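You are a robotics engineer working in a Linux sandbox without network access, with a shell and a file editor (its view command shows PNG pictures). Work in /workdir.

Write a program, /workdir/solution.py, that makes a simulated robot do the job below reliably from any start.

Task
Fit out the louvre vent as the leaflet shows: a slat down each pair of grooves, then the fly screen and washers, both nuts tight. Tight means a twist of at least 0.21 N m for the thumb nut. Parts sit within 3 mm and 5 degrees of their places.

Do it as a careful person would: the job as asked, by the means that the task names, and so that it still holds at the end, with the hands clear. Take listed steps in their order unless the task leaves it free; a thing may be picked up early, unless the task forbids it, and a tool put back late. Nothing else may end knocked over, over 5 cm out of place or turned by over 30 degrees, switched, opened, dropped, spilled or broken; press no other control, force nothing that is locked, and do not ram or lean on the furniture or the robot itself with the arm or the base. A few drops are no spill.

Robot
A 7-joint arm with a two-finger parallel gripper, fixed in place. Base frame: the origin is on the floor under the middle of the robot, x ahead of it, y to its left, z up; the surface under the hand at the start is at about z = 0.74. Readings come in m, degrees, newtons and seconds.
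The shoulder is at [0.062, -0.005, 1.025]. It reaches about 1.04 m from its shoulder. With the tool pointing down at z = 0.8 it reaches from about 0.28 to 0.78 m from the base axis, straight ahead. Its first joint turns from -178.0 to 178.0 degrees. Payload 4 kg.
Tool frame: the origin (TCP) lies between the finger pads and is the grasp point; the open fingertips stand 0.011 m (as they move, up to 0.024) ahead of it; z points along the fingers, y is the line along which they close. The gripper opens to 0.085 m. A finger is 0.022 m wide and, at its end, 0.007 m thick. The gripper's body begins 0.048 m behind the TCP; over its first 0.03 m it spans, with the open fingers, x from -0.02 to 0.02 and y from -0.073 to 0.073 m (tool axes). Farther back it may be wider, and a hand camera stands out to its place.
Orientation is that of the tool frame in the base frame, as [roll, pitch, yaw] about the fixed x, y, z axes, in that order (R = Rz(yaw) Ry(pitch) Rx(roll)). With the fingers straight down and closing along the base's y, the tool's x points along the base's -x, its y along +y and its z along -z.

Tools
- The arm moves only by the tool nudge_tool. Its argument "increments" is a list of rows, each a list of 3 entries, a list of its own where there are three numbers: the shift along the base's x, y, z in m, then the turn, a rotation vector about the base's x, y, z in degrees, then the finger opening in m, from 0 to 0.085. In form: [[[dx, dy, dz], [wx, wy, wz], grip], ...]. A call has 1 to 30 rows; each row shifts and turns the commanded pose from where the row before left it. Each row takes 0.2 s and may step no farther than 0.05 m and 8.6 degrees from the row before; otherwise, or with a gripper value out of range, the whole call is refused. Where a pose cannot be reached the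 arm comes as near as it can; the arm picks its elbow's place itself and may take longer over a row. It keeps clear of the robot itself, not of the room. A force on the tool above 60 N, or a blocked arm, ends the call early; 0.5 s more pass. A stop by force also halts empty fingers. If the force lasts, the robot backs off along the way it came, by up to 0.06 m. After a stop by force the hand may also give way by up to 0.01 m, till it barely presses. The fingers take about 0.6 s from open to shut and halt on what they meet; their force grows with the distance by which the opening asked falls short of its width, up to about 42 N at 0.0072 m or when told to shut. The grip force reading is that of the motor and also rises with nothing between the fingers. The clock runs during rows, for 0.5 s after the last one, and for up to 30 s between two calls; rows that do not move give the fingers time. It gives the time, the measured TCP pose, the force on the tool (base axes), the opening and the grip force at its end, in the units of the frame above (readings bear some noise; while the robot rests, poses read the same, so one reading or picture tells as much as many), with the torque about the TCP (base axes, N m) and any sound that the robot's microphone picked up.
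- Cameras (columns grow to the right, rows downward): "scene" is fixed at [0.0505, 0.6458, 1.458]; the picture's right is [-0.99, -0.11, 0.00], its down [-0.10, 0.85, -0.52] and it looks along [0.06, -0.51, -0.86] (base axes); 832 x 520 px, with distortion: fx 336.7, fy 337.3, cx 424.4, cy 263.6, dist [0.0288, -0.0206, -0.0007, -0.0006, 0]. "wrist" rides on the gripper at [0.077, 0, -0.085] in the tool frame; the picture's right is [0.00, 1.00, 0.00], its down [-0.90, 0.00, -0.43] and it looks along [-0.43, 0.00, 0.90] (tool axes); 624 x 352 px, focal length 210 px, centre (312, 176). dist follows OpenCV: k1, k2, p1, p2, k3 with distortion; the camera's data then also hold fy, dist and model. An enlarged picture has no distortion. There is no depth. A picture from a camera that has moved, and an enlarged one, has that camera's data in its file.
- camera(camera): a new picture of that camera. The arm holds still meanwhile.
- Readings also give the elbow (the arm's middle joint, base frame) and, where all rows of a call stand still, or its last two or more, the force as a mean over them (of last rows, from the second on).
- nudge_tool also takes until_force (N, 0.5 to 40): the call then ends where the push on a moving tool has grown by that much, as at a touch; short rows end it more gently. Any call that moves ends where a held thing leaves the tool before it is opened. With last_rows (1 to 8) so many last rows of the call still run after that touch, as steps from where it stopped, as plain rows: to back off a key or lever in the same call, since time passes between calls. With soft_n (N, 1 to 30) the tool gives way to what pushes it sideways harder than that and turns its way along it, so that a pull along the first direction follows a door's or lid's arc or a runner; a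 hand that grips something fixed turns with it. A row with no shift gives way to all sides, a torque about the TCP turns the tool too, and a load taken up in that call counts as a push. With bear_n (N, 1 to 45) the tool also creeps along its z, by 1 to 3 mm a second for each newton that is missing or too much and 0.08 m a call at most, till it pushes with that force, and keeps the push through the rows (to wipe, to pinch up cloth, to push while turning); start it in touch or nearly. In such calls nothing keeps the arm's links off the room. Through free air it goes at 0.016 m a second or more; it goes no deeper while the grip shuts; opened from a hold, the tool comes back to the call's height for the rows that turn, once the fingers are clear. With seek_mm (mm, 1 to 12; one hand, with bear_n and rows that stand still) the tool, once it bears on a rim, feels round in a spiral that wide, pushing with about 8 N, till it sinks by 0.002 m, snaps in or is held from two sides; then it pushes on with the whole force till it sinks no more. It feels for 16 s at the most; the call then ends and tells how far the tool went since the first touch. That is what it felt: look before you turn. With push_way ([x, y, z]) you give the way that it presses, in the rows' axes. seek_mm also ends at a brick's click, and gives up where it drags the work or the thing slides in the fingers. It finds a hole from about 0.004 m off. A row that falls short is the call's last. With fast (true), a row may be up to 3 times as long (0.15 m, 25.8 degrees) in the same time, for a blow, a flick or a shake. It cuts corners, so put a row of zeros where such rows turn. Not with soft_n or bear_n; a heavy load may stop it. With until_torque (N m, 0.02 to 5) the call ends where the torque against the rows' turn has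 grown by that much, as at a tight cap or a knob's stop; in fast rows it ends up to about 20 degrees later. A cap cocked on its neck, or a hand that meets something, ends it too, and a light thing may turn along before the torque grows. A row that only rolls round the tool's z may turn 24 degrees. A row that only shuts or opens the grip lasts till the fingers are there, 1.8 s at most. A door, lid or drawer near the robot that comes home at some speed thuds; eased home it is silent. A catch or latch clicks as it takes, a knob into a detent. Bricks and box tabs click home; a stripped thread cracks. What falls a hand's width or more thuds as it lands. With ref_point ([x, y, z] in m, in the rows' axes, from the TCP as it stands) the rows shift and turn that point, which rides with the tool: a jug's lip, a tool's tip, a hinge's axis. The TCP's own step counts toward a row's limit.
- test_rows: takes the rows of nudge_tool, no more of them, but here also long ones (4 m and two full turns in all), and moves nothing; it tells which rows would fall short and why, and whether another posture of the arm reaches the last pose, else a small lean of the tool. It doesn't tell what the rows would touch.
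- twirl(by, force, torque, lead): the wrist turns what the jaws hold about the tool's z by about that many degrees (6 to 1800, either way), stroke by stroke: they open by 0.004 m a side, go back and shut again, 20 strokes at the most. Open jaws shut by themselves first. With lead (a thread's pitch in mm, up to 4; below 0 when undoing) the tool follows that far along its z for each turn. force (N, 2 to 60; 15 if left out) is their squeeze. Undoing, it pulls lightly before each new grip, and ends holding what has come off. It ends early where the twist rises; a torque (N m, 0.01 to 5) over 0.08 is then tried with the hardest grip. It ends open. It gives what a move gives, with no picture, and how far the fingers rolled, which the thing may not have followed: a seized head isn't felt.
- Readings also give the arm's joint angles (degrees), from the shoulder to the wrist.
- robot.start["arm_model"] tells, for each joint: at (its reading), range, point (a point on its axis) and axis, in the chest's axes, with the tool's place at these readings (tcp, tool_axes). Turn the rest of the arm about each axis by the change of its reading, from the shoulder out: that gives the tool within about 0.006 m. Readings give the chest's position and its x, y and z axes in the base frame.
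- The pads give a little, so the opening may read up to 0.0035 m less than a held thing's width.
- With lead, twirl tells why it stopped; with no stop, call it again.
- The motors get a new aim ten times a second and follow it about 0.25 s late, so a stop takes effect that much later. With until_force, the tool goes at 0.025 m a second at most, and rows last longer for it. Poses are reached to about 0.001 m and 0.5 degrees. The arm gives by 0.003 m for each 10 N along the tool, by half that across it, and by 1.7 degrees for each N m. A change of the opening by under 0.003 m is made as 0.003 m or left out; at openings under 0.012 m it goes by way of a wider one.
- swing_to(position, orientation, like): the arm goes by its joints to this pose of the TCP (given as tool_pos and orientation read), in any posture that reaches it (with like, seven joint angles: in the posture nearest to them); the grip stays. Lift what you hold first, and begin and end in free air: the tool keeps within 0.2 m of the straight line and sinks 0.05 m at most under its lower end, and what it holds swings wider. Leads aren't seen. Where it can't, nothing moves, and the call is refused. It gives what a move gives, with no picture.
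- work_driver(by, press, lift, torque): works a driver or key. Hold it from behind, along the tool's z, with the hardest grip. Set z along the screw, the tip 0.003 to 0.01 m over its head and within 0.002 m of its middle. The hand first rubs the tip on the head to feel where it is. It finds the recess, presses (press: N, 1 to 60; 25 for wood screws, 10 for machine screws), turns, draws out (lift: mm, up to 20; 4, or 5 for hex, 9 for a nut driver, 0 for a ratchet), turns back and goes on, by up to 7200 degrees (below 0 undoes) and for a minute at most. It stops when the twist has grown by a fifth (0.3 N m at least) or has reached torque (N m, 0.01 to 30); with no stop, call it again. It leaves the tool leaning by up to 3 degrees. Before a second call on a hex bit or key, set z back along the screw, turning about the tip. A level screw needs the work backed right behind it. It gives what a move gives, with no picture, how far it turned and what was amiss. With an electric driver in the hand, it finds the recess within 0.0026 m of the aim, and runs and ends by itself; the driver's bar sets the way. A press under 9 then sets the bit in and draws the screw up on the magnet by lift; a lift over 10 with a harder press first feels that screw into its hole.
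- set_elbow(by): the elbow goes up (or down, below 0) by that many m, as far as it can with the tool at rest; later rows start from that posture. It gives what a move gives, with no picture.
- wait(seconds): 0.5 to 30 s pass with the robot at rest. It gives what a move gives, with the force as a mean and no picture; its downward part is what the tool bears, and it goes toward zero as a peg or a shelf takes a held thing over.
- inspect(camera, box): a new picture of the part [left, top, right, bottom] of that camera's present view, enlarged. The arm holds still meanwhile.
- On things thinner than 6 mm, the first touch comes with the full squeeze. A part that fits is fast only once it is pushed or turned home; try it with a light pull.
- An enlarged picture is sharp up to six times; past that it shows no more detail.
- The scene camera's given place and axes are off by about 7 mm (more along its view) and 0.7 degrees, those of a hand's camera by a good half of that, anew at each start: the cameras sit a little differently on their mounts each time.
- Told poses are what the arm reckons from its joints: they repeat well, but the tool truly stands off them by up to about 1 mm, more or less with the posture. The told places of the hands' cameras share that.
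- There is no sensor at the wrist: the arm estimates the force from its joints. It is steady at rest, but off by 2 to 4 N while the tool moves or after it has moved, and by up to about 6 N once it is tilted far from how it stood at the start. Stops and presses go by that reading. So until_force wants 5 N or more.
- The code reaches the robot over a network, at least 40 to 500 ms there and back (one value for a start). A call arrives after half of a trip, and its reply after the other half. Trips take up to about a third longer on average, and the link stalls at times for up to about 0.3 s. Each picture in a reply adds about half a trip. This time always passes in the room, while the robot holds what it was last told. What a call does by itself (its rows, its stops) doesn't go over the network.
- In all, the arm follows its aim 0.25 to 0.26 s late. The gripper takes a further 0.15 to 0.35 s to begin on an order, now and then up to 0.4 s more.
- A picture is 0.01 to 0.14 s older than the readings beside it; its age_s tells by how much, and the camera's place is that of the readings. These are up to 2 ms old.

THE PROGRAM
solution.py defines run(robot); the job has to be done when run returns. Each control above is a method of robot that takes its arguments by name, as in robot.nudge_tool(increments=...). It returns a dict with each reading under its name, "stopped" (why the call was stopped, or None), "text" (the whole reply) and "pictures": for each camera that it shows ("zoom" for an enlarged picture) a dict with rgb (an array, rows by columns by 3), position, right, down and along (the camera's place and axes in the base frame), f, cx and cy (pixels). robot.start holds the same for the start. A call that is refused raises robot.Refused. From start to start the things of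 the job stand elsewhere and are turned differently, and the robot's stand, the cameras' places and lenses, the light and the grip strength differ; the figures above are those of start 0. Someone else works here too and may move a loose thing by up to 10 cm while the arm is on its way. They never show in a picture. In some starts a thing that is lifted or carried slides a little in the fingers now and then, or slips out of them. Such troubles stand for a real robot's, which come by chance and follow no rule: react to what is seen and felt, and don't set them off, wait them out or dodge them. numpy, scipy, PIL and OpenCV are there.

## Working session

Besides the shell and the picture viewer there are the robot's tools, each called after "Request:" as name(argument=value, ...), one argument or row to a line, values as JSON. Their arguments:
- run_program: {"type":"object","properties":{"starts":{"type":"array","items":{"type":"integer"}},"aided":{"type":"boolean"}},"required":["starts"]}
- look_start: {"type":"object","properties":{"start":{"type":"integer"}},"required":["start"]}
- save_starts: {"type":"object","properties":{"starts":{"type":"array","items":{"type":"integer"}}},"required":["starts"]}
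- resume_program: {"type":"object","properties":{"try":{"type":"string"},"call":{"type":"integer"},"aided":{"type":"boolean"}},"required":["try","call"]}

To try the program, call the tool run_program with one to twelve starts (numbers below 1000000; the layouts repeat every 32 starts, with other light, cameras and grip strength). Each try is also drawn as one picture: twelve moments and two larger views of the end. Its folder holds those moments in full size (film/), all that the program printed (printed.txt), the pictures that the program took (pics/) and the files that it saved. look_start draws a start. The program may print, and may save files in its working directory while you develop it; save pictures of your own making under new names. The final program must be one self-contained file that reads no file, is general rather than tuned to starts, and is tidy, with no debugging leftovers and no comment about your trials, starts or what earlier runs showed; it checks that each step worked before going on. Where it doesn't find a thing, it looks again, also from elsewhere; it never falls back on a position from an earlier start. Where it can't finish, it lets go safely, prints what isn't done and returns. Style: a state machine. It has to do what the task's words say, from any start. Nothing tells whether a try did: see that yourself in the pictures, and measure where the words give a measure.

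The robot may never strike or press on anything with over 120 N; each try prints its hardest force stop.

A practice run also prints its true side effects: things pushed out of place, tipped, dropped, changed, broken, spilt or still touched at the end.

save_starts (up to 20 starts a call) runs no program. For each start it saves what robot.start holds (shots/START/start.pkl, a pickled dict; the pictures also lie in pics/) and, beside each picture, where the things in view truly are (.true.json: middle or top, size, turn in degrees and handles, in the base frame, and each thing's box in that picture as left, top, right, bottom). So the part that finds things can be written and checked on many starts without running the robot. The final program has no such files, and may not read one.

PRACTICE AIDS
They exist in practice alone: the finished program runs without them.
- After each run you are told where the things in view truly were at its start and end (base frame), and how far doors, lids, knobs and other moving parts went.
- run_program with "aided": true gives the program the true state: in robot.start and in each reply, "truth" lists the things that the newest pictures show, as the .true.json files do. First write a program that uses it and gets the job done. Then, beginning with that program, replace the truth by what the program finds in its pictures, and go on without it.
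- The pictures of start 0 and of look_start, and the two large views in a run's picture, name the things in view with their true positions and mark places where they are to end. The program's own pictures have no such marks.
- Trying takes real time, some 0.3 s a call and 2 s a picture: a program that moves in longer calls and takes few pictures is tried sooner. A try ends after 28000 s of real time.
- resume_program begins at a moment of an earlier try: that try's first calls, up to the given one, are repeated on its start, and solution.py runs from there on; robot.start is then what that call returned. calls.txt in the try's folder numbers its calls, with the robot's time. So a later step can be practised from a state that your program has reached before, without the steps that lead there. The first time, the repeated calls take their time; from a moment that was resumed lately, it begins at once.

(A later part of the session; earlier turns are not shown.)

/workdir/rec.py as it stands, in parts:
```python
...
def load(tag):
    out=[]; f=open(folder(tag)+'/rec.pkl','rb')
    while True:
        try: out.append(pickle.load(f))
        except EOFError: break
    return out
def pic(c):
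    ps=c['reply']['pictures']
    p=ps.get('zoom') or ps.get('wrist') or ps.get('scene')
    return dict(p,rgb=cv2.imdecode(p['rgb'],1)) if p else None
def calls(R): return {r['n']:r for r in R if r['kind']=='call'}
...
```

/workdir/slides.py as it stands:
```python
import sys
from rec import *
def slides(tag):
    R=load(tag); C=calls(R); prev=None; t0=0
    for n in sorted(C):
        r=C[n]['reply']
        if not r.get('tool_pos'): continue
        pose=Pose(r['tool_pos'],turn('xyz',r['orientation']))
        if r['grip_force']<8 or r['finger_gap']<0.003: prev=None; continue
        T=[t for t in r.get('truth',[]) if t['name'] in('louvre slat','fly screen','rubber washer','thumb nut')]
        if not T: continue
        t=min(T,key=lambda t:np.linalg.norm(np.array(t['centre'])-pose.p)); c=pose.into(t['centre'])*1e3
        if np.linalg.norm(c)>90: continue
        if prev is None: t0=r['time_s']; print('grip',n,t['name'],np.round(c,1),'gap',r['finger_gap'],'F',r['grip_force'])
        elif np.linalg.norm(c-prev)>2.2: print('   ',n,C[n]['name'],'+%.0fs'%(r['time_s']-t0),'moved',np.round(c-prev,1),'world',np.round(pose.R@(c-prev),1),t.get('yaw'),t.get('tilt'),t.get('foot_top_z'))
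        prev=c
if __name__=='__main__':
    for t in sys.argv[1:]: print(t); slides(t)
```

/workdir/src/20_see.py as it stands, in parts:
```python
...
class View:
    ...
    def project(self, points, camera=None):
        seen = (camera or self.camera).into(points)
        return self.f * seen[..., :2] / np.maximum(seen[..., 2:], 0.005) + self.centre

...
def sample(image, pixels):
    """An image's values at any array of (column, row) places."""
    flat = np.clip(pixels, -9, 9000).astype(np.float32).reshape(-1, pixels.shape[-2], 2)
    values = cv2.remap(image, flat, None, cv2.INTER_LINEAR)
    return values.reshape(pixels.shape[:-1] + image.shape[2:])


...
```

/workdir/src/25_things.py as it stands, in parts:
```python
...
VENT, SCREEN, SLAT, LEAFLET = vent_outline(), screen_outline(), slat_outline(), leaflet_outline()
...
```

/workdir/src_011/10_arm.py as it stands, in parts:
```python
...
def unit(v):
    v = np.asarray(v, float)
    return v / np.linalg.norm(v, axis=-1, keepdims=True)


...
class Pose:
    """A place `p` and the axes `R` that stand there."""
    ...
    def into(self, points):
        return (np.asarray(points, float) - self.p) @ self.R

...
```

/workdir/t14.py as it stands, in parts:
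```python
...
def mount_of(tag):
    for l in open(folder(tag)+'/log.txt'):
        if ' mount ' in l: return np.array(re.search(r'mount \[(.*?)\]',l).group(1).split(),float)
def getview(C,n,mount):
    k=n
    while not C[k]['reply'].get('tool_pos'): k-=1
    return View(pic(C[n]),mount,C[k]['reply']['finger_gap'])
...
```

View /workdir/v1.png

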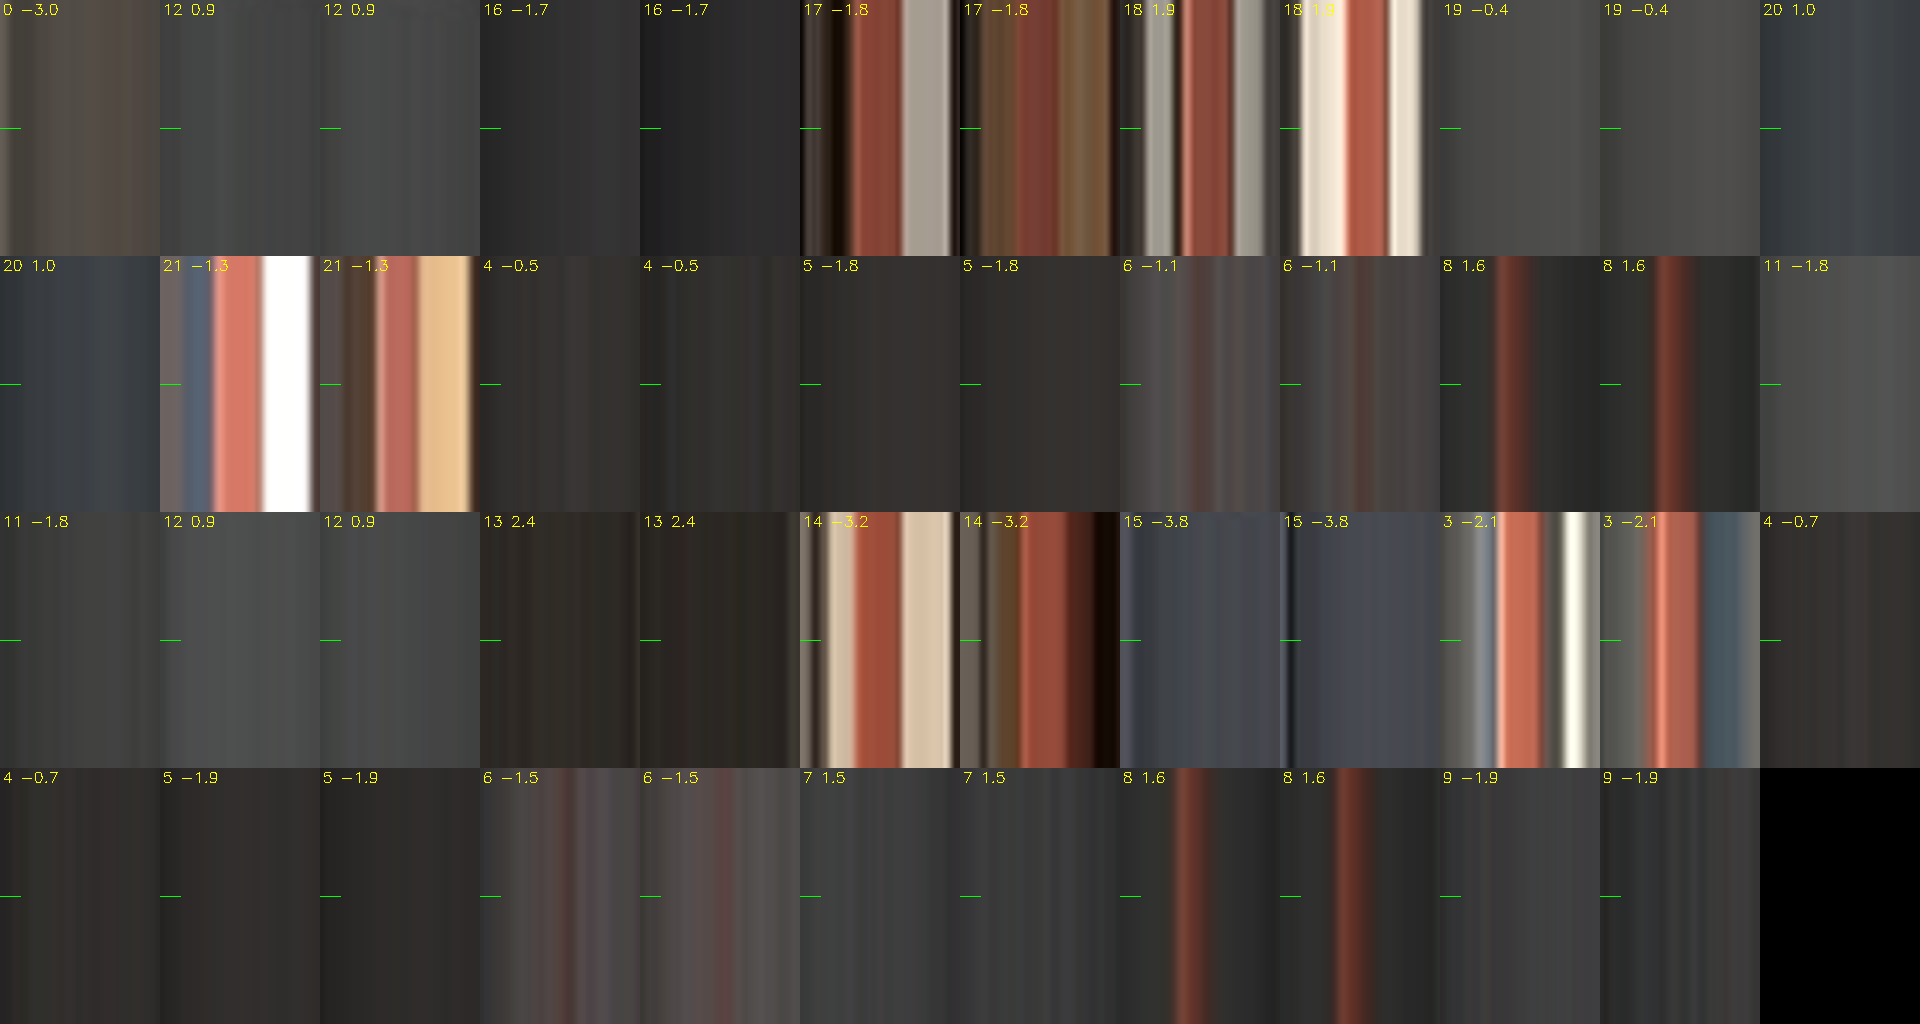

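```bash
cd /workdir && cat > t21.py <<'E'
from t14 import *
import glob,sys
def widths(v,pose,rgb,mode):
    xs=np.arange(0.072,0.0985,0.0002)
    ys=np.arange(-0.0045,0.00451,0.00002)
    P=np.stack([*np.meshgrid(xs,ys,indexing='ij'),np.zeros((len(xs),len(ys)))],-1)
    px=v.project(pose.out(P)); ok=(px[:,:,1].min(1)>2)&(px[:,:,1].max(1)<349)
    if mode[0]=='l': rgb=(rgb/255.)**2.2
    img=sample(rgb.astype(np.float32),px)[ok]
    img=cv2.GaussianBlur(img,(0,0),sigmaX=3,sigmaY=1.5)
    out=[]
    for side in (1,-1):
        im=img[:,::side]; y=-ys[::side]*side
        g=np.gradient(im,axis=1)
        if mode[1]=='n': s=np.linalg.norm(g,axis=2)
        # coarse
        m=(y>0.002)&(y<0.004); S=np.median(s,0)*m; k=S.argmax()
        W=14
        a=im[:,k-W-3:k-W+3].mean(1); b=im[:,k+W-3:k+W+3].mean(1); d=b-a
        if mode[2]=='c':
            # project so that slat's own colour (any brightness) gives zero
            bb=unit(b); w=a-bb*np.sum(a*bb,1,keepdims=True); frac=np.einsum('nkc,nc->nk',im[:,k-W:k+W+1],w)/np.sum(a*w,1)[:,None]; wt=np.sum(w*w,1)/np.sum(a*a,1)
        else:
            frac=np.einsum('nkc,nc->nk',b[:,None]-im[:,k-W:k+W+1],d)/np.sum(d*d,1)[:,None]; wt=np.sum(d*d,1)
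        e=y[k-W]-(frac.sum(1)-0.5)*0.00002
        out.append(np.median(e))
    return sum(out)
res={}
modes=['gnp','lnp','gnc','lnc']
for d in sorted(glob.glob('runs/013_*')):
    tag=d[5:]
    R=load(tag); C=calls(R); m=mount_of(tag)
    F={}
    for r in R:
        if r['kind']=='fit' and '<genexpr>' in r['text'] and len(r['outline'][0])==len(SLAT.points) and C[r['n']]['name']=='inspect': F.setdefault(r['n'],r)
    ref=None
    for n,r in sorted(F.items()):
        v=getview(C,n,m); pose=Pose(*r['pose']); rgb=pic(C[n])['rgb']
        w=np.array([widths(v,pose,rgb,mo) for mo in modes]); h=pose.into(v.camera.p)[2]
        dz=(0.006/w-1)*h*1e3
        x=float(r['text'].split('[')[1].split()[0])
        if C[n-1]['name']=='wait' : ref=dz; res.setdefault('abs',[]).append(dz); continue
        if tag[9:] in('5','8','12','4','6'):
            if C[n-1]['name']=='camera' and len(sys.argv)>1: print(tag,n,'x',x,np.round(dz-ref,2))
        else: res.setdefault('rel',[]).append(dz-ref); res.setdefault('abs2',[]).append(dz)
for k,v in res.items(): v=np.array(v); print(k,len(v),'mean',np.round(v.mean(0),2),'sd',np.round(v.std(0),2),'max',np.round(abs(v-v.mean(0)).max(0),2))
E
python t21.py v
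```

```text
013_start12 52 x 0.14 [ 0.28 -0.29  0.61  0.32]
013_start12 87 x -1.74 [3.79 3.21 3.45 3.41]
013_start12 115 x 0.23 [-0.55 -0.23 -0.23  0.65]
013_start12 161 x 0.04 [-0.2  -0.97  0.97  0.84]
013_start4 58 x -0.12 [-0.75 -0.75 -0.17  0.53]
013_start4 106 x 0.36 [-0.93 -1.22 -0.91 -0.28]
013_start4 132 x 2.52 [-3.63 -3.97 -3.7  -2.83]
013_start4 146 x 2.31 [-4.   -4.3  -3.78 -3.11]
013_start4 160 x 2.09 [-3.75 -4.14 -3.8  -3.25]
013_start4 174 x 1.88 [-3.7  -3.92 -3.56 -2.53]
013_start4 188 x 1.7 [-3.39 -3.81 -3.19 -2.59]
013_start4 202 x 1.48 [-3.27 -3.54 -3.16 -2.25]
013_start4 216 x 1.27 [-3.06 -3.41 -3.02 -2.28]
013_start4 230 x 1.07 [-2.75 -3.13 -2.74 -2.06]
013_start5 45 x -0.76 [2.19 1.3  2.37 2.53]
013_start5 74 x 0.32 [ 0.5  -0.05 -0.31 -0.32]
013_start5 116 x -2.06 [4.02 3.56 3.44 3.38]
013_start5 144 x -1.32 [2.65 2.28 2.04 1.87]
013_start5 175 x -2.06 [1.35 0.92 0.73 0.7 ]
013_start5 189 x -2.07 [2.05 1.62 1.44 1.46]
013_start6 59 x 0.31 [-0.28 -0.99  0.38  1.39]
013_start6 91 x 0.21 [-0.64 -1.01 -0.4   0.8 ]
013_start6 139 x 0.23 [-0.59 -1.9  -0.28  0.82]
013_start6 187 x 0.73 [-0.67 16.4  -0.78 20.87]
013_start6 201 x 0.42 [-0.32 -0.66 -0.82  1.01]
013_start6 215 x 0.21 [-0.53 -0.93 -0.52  1.07]
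013_start6 242 x 0.0 [-6.39 10.12 -6.52 14.46]
013_start6 256 x 0.0 [-6.09 10.63 -6.1  14.33]
013_start6 270 x 0.0 [-5.96 10.92 -5.98 14.45]
013_start6 284 x 0.0 [-5.73 10.84 -5.52 15.08]
013_start6 298 x 0.61 [-5.78 11.11 -5.79 16.18]
013_start6 312 x 0.0 [-5.28 11.41 -5.14 16.18]
013_start8 47 x 0.28 [-0.86 -1.43 -0.39 -0.28]
013_start8 94 x -1.6 [3.32 2.59 3.4  3.53]
013_start8 139 x 0.1 [-0.12 -0.26  0.05  0.46]
013_start8 183 x -0.31 [-1.22 -0.86 -1.18 -0.19]
abs 65 mean [-0.67 -0.29 -0.6  -0.79] sd [1.48 1.37 1.65 1.49] max [5.78 5.7  5.88 5.26]
rel 127 mean [0.19 0.18 0.2  3.81] sd [1.23 1.65 1.56 8.54] max [ 3.69 12.99  4.16 65.14]
abs2 127 mean [-0.92 -0.49 -1.03  2.48] sd [0.99 1.34 1.28 8.42] max [ 3.06 10.55  2.84 65.36]
```

```bash
cd /workdir && python slides.py 014_start12 014_start21 014_start18 014_start19 2>&1 | grep -v '^grip.*slat' | cut -c1-140 | head -30; for s in 12 16 17 18 19 20 6; do echo -n "$s: "; grep -E ' (plan [0-9]|slat shift|enter -?[0-9.]+ 0.0080|SETBACK)' runs/014_start$s/log.txt | awk '{if($3=="slat")printf "s%.1f ",$5; else if($3=="plan") printf "| %s,%s ",$9,$10; else if($3=="SETBACK") printf "X "; else printf "r%.1f ",$9}' | cut -c1-330; echo; done; grep -B6 -m2 'SETBACK' runs/014_start17/log.txt | cut -c1-150; grep -B4 'SETBACK' runs/014_start20/log.txt | grep -v STATE | cut -c1-150
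```

```text
014_start12
    200 nudge_tool +23s moved [ 1.9 -0.7  0.9] world [ 0.7 -2.1  0.2] 88.0 36 [0.781, 0.842]
grip 339 fly screen [ 0.3  0.1 18.6] gap 0.0141 F 24.2
grip 395 rubber washer [ 1.  -0.2 21. ] gap 0.0209 F 8.8
grip 433 thumb nut [ 0.1 -0.3 17.7] gap 0.0289 F 22.8
grip 476 thumb nut [-0.6 -0.2 18.3] gap 0.0289 F 23.8
014_start21
    214 swing_to +13s moved [-1.1  0.8  4.6] world [ 1.4 -1.2 -4.4] 68.0 31 [0.86, 0.914]
014_start18
    144 swing_to +13s moved [-2.3 -0.1  4. ] world [ 2.  -1.6 -3.9] 68.0 31 [0.901, 0.954]
    157 nudge_tool +2s moved [-0.7  3.7 -0.3] world [-2.9  0.7 -2.3] 91.0 37 [0.796, 0.844]
    167 nudge_tool +12s moved [ 2.4 -0.3  2.4] world [ 0.4 -3.3 -0.1] 86.0 39 [0.766, 0.843]
    218 swing_to +10s moved [-1.6 -1.8  0.1] world [ 0.3 -2.3 -0.6] -23.0 13 [0.859, 0.914]
    220 swing_to +15s moved [-2.9 -0.1  3.2] world [ 2.6  0.6 -3.5] 91.0 35 [0.833, 0.885]
    348 swing_to +14s moved [-3.  -0.9  3.9] world [ 3.5 -0.1 -3.6] 86.0 34 [0.861, 0.916]
    469 nudge_tool +12s moved [ 2.  -0.8  0.5] world [ 0.2 -1.9  1. ] 86.0 37 [0.778, 0.85]
    487 nudge_tool +51s moved [-1.2 -0.4 -2. ] world [-0.3  2.1  1. ] 88.0 36 [0.795, 0.85]
    522 nudge_tool +2s moved [-2.   1.3  2.3] world [ 0.7  0.4 -3.2] 89.0 35 [0.795, 0.85]
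    532 nudge_tool +12s moved [ 2.5 -0.1  0.3] world [-0.6 -2.3  1.1] 85.0 38 [0.771, 0.85]
    536 nudge_tool +18s moved [-1.9  0.8 -1.4] world [-0.6  2.4 -0.4] 88.0 36 [0.796, 0.851]
    546 nudge_tool +4s moved [-2.8  0.5  2.8] world [ 1.9  0.6 -3.5] 88.0 35 [0.798, 0.851]
    555 nudge_tool +13s moved [ 0.6 -8.  -2.4] world [5.2 0.9 6.5] 91.0 62 [0.795, 0.832]
    557 nudge_tool +14s moved [-2.2 10.   4. ] world [-5.8 -0.5 -9.3] 90.0 36 [0.799, 0.851]
    581 nudge_tool +12s moved [ 0.7 -5.8 -1.5] world [3.8 0.3 4.7] 91.0 53 [0.795, 0.836]
    583 nudge_tool +14s moved [-0.9  6.3  1.3] world [-4.3  0.  -4.8] 90.0 35 [0.8, 0.85]
    595 nudge_tool +3s moved [0.3 2.8 0.3] world [-2.3 -0.4 -1.7] 90.0 37 [0.795, 0.847]
    605 nudge_tool +12s moved [ 0.4 -8.  -2. ] world [5.4 0.8 6.1] 93.0 61 [0.795, 0.829]
    607 nudge_tool +14s moved [-1.6  8.9  3.8] world [-5.2 -0.9 -8.3] 91.0 36 [0.802, 0.849]
    612 nudge_tool +29s moved [ 2.7 -0.1  2. ] world [-0.1  3.4 -0.1] -89.0 7 [0.745, 0.823]
014_start19
12: | (20,0.0000 s0.0 r0.0 | (20,0.0000 s-0.0 r-0.1 | (20,0.0000 s-0.1 r-0.2 | (20,0.0000 s0.2 r2.9 r0.2 | (20,0.0000 s0.2 r0.1 | (20,0.0000 s-0.3 r-0.3 

16: | (30,0.0000 s-0.1 r-0.1 | (25,0.0000 s-0.1 r-0.0 | (20,0.0000 s0.2 r0.1 | (20,0.0000 s0.2 r0.1 | (25,0.0000 s0.2 r0.2 | (20,0.0000 s0.4 r2.6 r-0.1 

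17: | (30,0.0000 s0.1 r0.1 | (20,0.0000 s-0.0 r-0.0 | (20,0.0000 s-0.0 r-0.0 | (20,0.0000 s0.1 r0.1 | (20,0.0000 s-0.1 r-0.1 | (20,0.0000 s0.1 r0.1 X X X X X X X X X X X X X X X X 

18: | (45,0.0000 s0.1 r0.2 | (40,0.0000 s0.2 r0.2 | (40,0.0000 s-1.6 r11.1 X | (35,0.0200 s-5.8 X X X X X X | (35,0.0200 s-5.7 r-0.2 r-0.6 r7.5 r-0.1 r9.7 X s9.4 r9.6 r8.4 r0.0 r0.0 r0.0 X 

19: | (35,0.0000 s0.5 r-0.2 | (30,0.0000 s-0.0 r-0.1 | (30,0.0000 X | (30,0.0000 s-2.4 X | (30,0.0000 X | (30,0.0000 s-0.3 r-0.5 r1.0 X X X | (25,0.0000 s-0.3 r-0.2 X X X | (30,0.0000 s0.3 r0.2 r0.2 r-0.0 r-0.0 r0.1 r0.1 X s1.0 r-0.1 r-0.0 r-0.1 r0.1 r0.2 X s1.9 r0.2 r0.2 r-0.2 r0.2 r-0.0 X s1.4 r0.2 r-0.1 r0.2 r0.2 r-0.0 X s-0.2 r-

20: | (20,0.0000 s0.0 r0.0 | (20,0.0000 s0.1 r0.1 | (20,0.0000 s0.1 r0.1 | (20,0.0000 s0.4 r0.3 | (20,0.0000 s0.1 r0.0 X X X | (20,0.0000 s0.2 r0.1 X X 

6: | (50,0.0400 s-0.0 r-0.0 | (45,0.0400 s0.1 r0.1 | (45,0.0400 s-0.1 r-0.1 | (45,0.0200 s-0.1 r-0.2 | (45,0.0000 s-0.1 r-0.1 | (35,0.0200 s0.6 r0.3 

346 574s STATE take_ring
346 574s plan washer 180.00 [0.0000 0.0000 0.0180] -90.10
349 585s travel [0.6353 0.2476 0.8562] q [15 54 -20 59 17 70 147] legs 3 off 0
351 586s fit [0.58 -0.03 -0.11 0.00 0.00 0.00] sup 0.95 104 doubt [0.13 0.03 0.33 0.00 0.00 0.00] views (351) take_ring
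353 590s fit [-0.14 0.23 0.01 0.00 0.00 0.00] sup 0.81 93 doubt [0.13 0.02 0.20 0.00 0.00 0.00] views (353) take_ring
355 591s fit [-0.20 0.06 -0.21 0.00 0.00 0.00] sup 0.51 60 doubt [0.22 0.02 0.26 0.00 0.00 0.00] views (355) take_ring
355 591s SETBACK the washer is not where it was
--
372 615s STATE take_ring
372 615s plan washer 180.00 [0.0000 0.0000 0.0180] -90.08
375 626s travel [0.6352 0.2475 0.8563] q [15 54 -20 59 17 70 147] legs 3 off 0
377 627s fit [0.56 -0.02 -0.07 0.00 0.00 0.00] sup 0.95 104 doubt [0.13 0.03 0.33 0.00 0.00 0.00] views (377) take_ring
379 631s fit [-0.55 0.04 -0.21 0.00 0.00 0.00] sup 0.86 99 doubt [0.12 0.02 0.19 0.00 0.00 0.00] views (379) take_ring
381 632s fit [0.22 -0.05 -0.17 0.00 0.00 0.00] sup 0.48 56 doubt [0.24 0.03 0.29 0.00 0.00 0.00] views (381) take_ring
381 632s SETBACK the washer is not where it was
262 433s fit [-0.26 5.01 0.00 0.00 0.00 2.94] sup 0.18 15 doubt [9.99 2.77 0.00 0.00 0.00 1.97] views (262) find_slats
262 433s fit [0.88 -7.03 0.00 0.00 0.00 -2.28] sup 0.36 35 doubt [0.49 0.72 0.00 0.00 0.00 0.70] views (262) find_slats
262 433s fit [0.01 -1.75 0.00 0.00 0.00 0.23] sup 0.38 25 doubt [10.00 0.58 0.00 0.00 0.00 0.56] views (262) find_slats
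262 433s slats 0 ()
262 433s SETBACK no slat stands in the rack
--
275 460s fit [-0.28 -0.77 0.00 0.00 0.00 0.23] sup 0.35 19 doubt [0.55 2.15 0.00 0.00 0.00 1.60] views (275) find_slats
275 460s fit [0.01 -1.35 0.00 0.00 0.00 0.64] sup 0.32 28 doubt [10.00 0.30 0.00 0.00 0.00 0.49] views (275) find_slats
275 460s fit [0.02 -1.29 0.00 0.00 0.00 0.71] sup 0.40 25 doubt [10.00 0.59 0.00 0.00 0.00 0.56] views (275) find_slats
275 460s slats 0 ()
275 460s SETBACK no slat stands in the rack
--
288 487s fit [0.01 -1.38 0.00 0.00 0.00 0.63] sup 0.38 24 doubt [10.00 0.65 0.00 0.00 0.00 0.61] views (288) find_slats
288 487s fit [0.41 1.28 0.00 0.00 0.00 0.43] sup 0.27 33 doubt [0.47 0.63 0.00 0.00 0.00 0.59] views (288) find_slats
288 487s fit [0.01 -1.43 0.00 0.00 0.00 0.47] sup 0.31 27 doubt [10.00 0.30 0.00 0.00 0.00 0.49] views (288) find_slats
288 487s slats 0 ()
288 487s SETBACK no slat stands in the rack
--
336 567s fit [0.00 0.02 2.49 0.00 0.06 0.00] sup 1.00 45 doubt [0.00 0.20 0.57 0.00 0.36 0.00] views (336) slat_height
336 567s heights (0.0351 0.1999 0.5730 1.12 1.77 2.60)
338 571s travel [0.6105 0.1496 0.8609] q [15 45 0 74 0 61 -105] legs 1 off 1
341 576s SETBACK a slat had to be pressed home
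--
351 593s fit [0.00 0.02 2.53 0.00 0.06 0.00] sup 1.00 45 doubt [0.00 0.20 0.56 0.00 0.36 0.00] views (351) slat_height
351 593s heights (0.0642 0.2586 0.6548 1.21 1.95 2.63)
353 597s travel [0.6105 0.1496 0.8608] q [15 45 0 75 0 61 -105] legs 1 off 1
356 603s SETBACK a slat had to be pressed home
```

```bash
cd /workdir; ls; wc -l src/*; cat build.py; cat src/00_head.py src/10_arm.py src/15_hand.py
```

```text
build.py
collect.py
ds.py
geo0.py
held.py
k0_-0.5.npy
k0_0.npy
kin0.py
kin1.py
lay.py
layouts.py
lib0.py
m1.py
m2.py
m3.py
m_scene0.png
m_scene1.png
m_scene2.png
m_scene3.png
m_wrist0.png
m_wrist1.png
m_wrist2.png
m_wrist3.png
mont.py
mounts.pkl
pics
rec.py
replay.py
runs
shim.py
shots
slides.py
solution.py
src
src_011
start0
stops.py
summ.py
t0.py
t1.py
t10.py
t11.py
t12.py
t13.py
t14.py
t15.py
t16.py
t17.py
t18.py
t19.py
t2.py
t20.py
t21.py
t3.py
t4.py
t5.py
t6.py
t7.py
t8.py
t9.py
v1.png
v2.png
v3.png
   39 src/00_head.py
  134 src/10_arm.py
   35 src/15_hand.py
  198 src/20_see.py
   73 src/25_things.py
   54 src/30_bench.py
  202 src/40_move.py
  105 src/50_plan.py
  634 src/60_job.py
 1474 total
import glob,sys,re
def source(dev=False,upto='99'):
    t='\n\n'.join(open(f).read() for f in sorted(glob.glob('/workdir/src/*.py')) if f.split('/')[-1][:2]<=upto)
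    if not dev: t=''.join(l for l in t.splitlines(True) if not l.rstrip().endswith('#dev'))
    return t
if __name__=='__main__':
    dev=len(sys.argv)>1
    t=source(dev)
    if dev: t+='\n\n'+open('/workdir/shim.py').read()+''.join('\n'+a for a in sys.argv[2:])+'\n'
    compile(t,'solution.py','exec'); open('/workdir/solution.py','w').write(t); print(len(t.splitlines()),'lines')
"""Fit out the louvre vent: six slats, the fly screen, two washers and two thumb nuts.

A state machine does the job. Things are found and measured with the wrist camera, by
fitting their known outlines to the pictures. The vent's own axes are u (toward its TOP
mark), v (to the left of that) and up, from the middle of its top face.
"""

import itertools

import cv2
import numpy as np
from scipy.spatial.transform import Rotation

# ---------------------------------------------------------------- the kit (m, degrees)

TABLE_Z = 0.74

VENT_OUTER = (0.150, 0.130)
VENT_INNER = (0.115, 0.095)
VENT_HEIGHT = 0.055
GROOVE_U = -0.1025 + 0.034 * np.arange(6)      # where each groove crosses the top face
GROOVE_TILT = 35.0
GROOVE_END = 0.103
STUD_V = (0.114, -0.114)
STUD_HEIGHT = 0.030

SLAT_HALF = 0.102
SLAT_THICK = 0.006
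SLAT_WIDE = 0.054
SLAT_RACKED = 0.062                            # its upper edge over the table, in the rack

SCREEN_HALF = 0.125
SCREEN_THICK = 0.008
HANDLE_HALF = (0.030, 0.007)
HANDLE_HEIGHT = 0.022

LEAFLET_HALF = 0.21
LEAFLET_LENGTH = 0.30
LEAFLET_LEAN = 28.0
# ---------------------------------------------------------------- geometry

UP = np.array([0.0, 0.0, 1.0])


def unit(v):
    v = np.asarray(v, float)
    return v / np.linalg.norm(v, axis=-1, keepdims=True)


def turn(axis, degrees):
    return Rotation.from_euler(axis, degrees, degrees=True).as_matrix()


def rotvec(matrix):
    return Rotation.from_matrix(matrix).as_rotvec(degrees=True)


def from_rotvec(degrees):
    return Rotation.from_rotvec(degrees, degrees=True).as_matrix()


def wrap(degrees, period=360.0):
    return (degrees + period / 2) % period - period / 2


def bearing(v):
    return float(np.degrees(np.arctan2(v[1], v[0])))


def along_bearing(degrees):
    return turn("z", degrees)[:, 0]


def hand_axes(heading, lean=0.0):
    """Fingers down, the camera side toward `heading`, the tips leaned that way."""
    return turn("z", heading) @ turn("y", -lean) @ np.diag([1.0, -1.0, -1.0])


class Pose:
    """A place `p` and the axes `R` that stand there."""

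    def __init__(self, p, R=None):
        self.p = np.array(p, float)
        self.R = np.eye(3) if R is None else np.array(R, float)

    @staticmethod
    def flat(x, y, z, yaw):
        return Pose([x, y, z], turn("z", yaw))

    def __mul__(self, other):
        return Pose(self.out(other.p), self.R @ other.R)

    def inverse(self):
        return Pose(-self.p @ self.R, self.R.T)

    def out(self, points):
        return np.asarray(points, float) @ self.R.T + self.p

    def into(self, points):
        return (np.asarray(points, float) - self.p) @ self.R

    def shifted(self, by):
        return Pose(self.p + by, self.R)

    def adjusted(self, x):
        """Shifted by x[:3] (mm) and turned by x[3:6] (degrees) in its own axes."""
        return self * Pose(np.asarray(x[:3]) * 1e-3, from_rotvec(x[3:6]))

    @property
    def yaw(self):
        return bearing(self.R[:, 0])


# ---------------------------------------------------------------- the arm's reach

class Kinematics:
    """The arm as shoulder, elbow and wrist, sized from the robot's own model."""

    TWISTS = np.arange(-90.0, 91.0, 10.0)      # of the third joint, which swings the elbow aside

    def __init__(self, start):
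        model = start["arm_model"]
        points = np.array(model["point"]) + start["chest position"]
        self.shoulder = np.array([points[0, 0], points[0, 1], points[1, 2]])
        self.upper = np.linalg.norm(points[3] - points[1])
        self.fore = np.linalg.norm(points[5] - points[3])
        self.hand = np.linalg.norm(np.array(model["tcp"]) + start["chest position"] - points[5])
        self.limit = np.array(model["range"])[:, 1]

    def azimuth(self, p):
        return bearing(np.asarray(p) - self.shoulder)

    def postures(self, pose):
        """For each twist: the joint angles that reach a pose, and their slack, the degrees left
        to a joint's limit, to a straightened joint or to an elbow that swings low or behind."""
        reach = pose.p - self.hand * pose.R[:, 2] - self.shoulder
        fold = (reach @ reach - self.upper ** 2 - self.fore ** 2) / (2 * self.upper * self.fore)
        bend, twist = np.arccos(np.clip(fold, -1, 1)), np.radians(self.TWISTS)
        aside = -self.fore * np.sin(bend) * np.sin(twist)
        ahead = np.sqrt(np.maximum(reach[:2] @ reach[:2] - aside ** 2, 0))
        pan = np.arctan2(reach[1], reach[0]) - np.arctan2(aside, ahead)
        tilt = np.arctan2(ahead, reach[2]) - np.arctan2(self.fore * np.sin(bend) * np.cos(twist),
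                                                        self.upper + self.fore * np.cos(bend))
        upper = Rotation.from_euler("ZYZ", np.c_[pan, tilt, -twist]).as_matrix()
        M = (upper @ turn("y", np.degrees(bend))).transpose(0, 2, 1) @ (pose.R * [-1, -1, 1])
        q = np.degrees(np.c_[pan, tilt, twist, bend + 0 * twist, -np.arctan2(M[:, 1, 2], M[:, 0, 2]),
                             np.arccos(np.clip(M[:, 2, 2], -1, 1)), -np.arctan2(M[:, 2, 1], -M[:, 2, 0])])
        room = (self.limit - np.abs(q)) * [1, 1, 1, 2, 1, 1, 1]
        elbow = self.upper * upper[:, :, 2]
        return q, np.c_[room, q[:, 3] - 10, q[:, 5], 300 * (elbow[:, ::2] - [-0.1, 0.05]), 300 * ahead - 30].min(1)

    def choices(self, *poses):
        """The postures at the first pose, each with the slack that it keeps through all the poses."""
        every = [self.postures(pose) for pose in poses]
        first = every[0][0]
        return first, np.min([np.where(np.abs(q - first).max(1) > 150, -90.0, slack) for q, slack in every], 0)

    def posture(self, *poses):
        """The best of those postures, and its slack."""
        q, slack = self.choices(*poses)
        best = np.argmax(self.merit(slack))
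        return q[best], slack[best]

    def merit(self, slack):
        return np.minimum(slack, 25) - 0.08 * abs(self.TWISTS)

    def tool(self, q):
        R = turn("ZYZ", [q[0], q[1], -q[2]])
        p = self.shoulder + self.upper * R[:, 2]
        R = R @ turn("y", q[3])
        p = p + self.fore * R[:, 2]
        R = R @ turn("ZYZ", [-q[4], q[5], -q[6]])
        return Pose(p + self.hand * R[:, 2], R @ np.diag([-1.0, -1.0, 1.0]))
# ---------------------------------------------------------------- the hand's shape

CAMERA_LEAN = 25.5                             # with this lean the camera looks straight down
CAMERA = Pose([0.0768, 0.0, -0.0847], turn("y", -CAMERA_LEAN) @ turn("z", 90))


def fingertip(gap):
    """How far the fingertips stand ahead of the TCP."""
    return float(np.interp(gap, [0.025, 0.04, 0.06, 0.085], [0.024, 0.0223, 0.0185, 0.011]))


def finger_boxes(gap):
    """The fingers and their links as boxes (lower and upper corner, tool axes)."""
    tip, inner = fingertip(gap), gap / 2
    left = [[[-0.011, inner, tip - 0.020], [0.011, inner + 0.008, tip]],
            [[-0.011, inner, tip - 0.038], [0.011, inner + 0.013, tip - 0.020]],
            [[-0.014, inner, tip - 0.046], [0.014, inner + 0.024, tip - 0.038]],
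            [[-0.020, inner, tip - 0.058], [0.020, inner + 0.033, tip - 0.046]],
            [[-0.020, 0.0, tip - 0.072], [0.020, min(inner + 0.046, 0.075), tip - 0.058]],
            [[-0.020, 0.0, -0.078], [0.020, 0.064 + 0.12 * gap, -0.048]]]
    return np.vstack([left, np.sort(np.array(left) * [1, -1, 1], 1)])


def hand_boxes(gap):
    """All of the hand up to the wrist: fingers, body, camera and forward arm link."""
    return np.vstack([finger_boxes(gap),
                      [[[-0.038, -0.055, -0.110], [0.038, 0.055, -0.072]],
                       [[-0.055, -0.045, -0.150], [0.045, 0.045, -0.110]],
                       [[0.060, -0.018, -0.118], [0.100, 0.018, -0.078]],
                       [[0.000, -0.047, -0.200], [0.085, 0.047, -0.135]],
                       [[-0.047, -0.047, -0.360], [0.047, 0.047, -0.150]]]])


def corners(box, margin=0.0):
    return np.array(list(itertools.product(*np.transpose(box) + [-margin, margin])))
```

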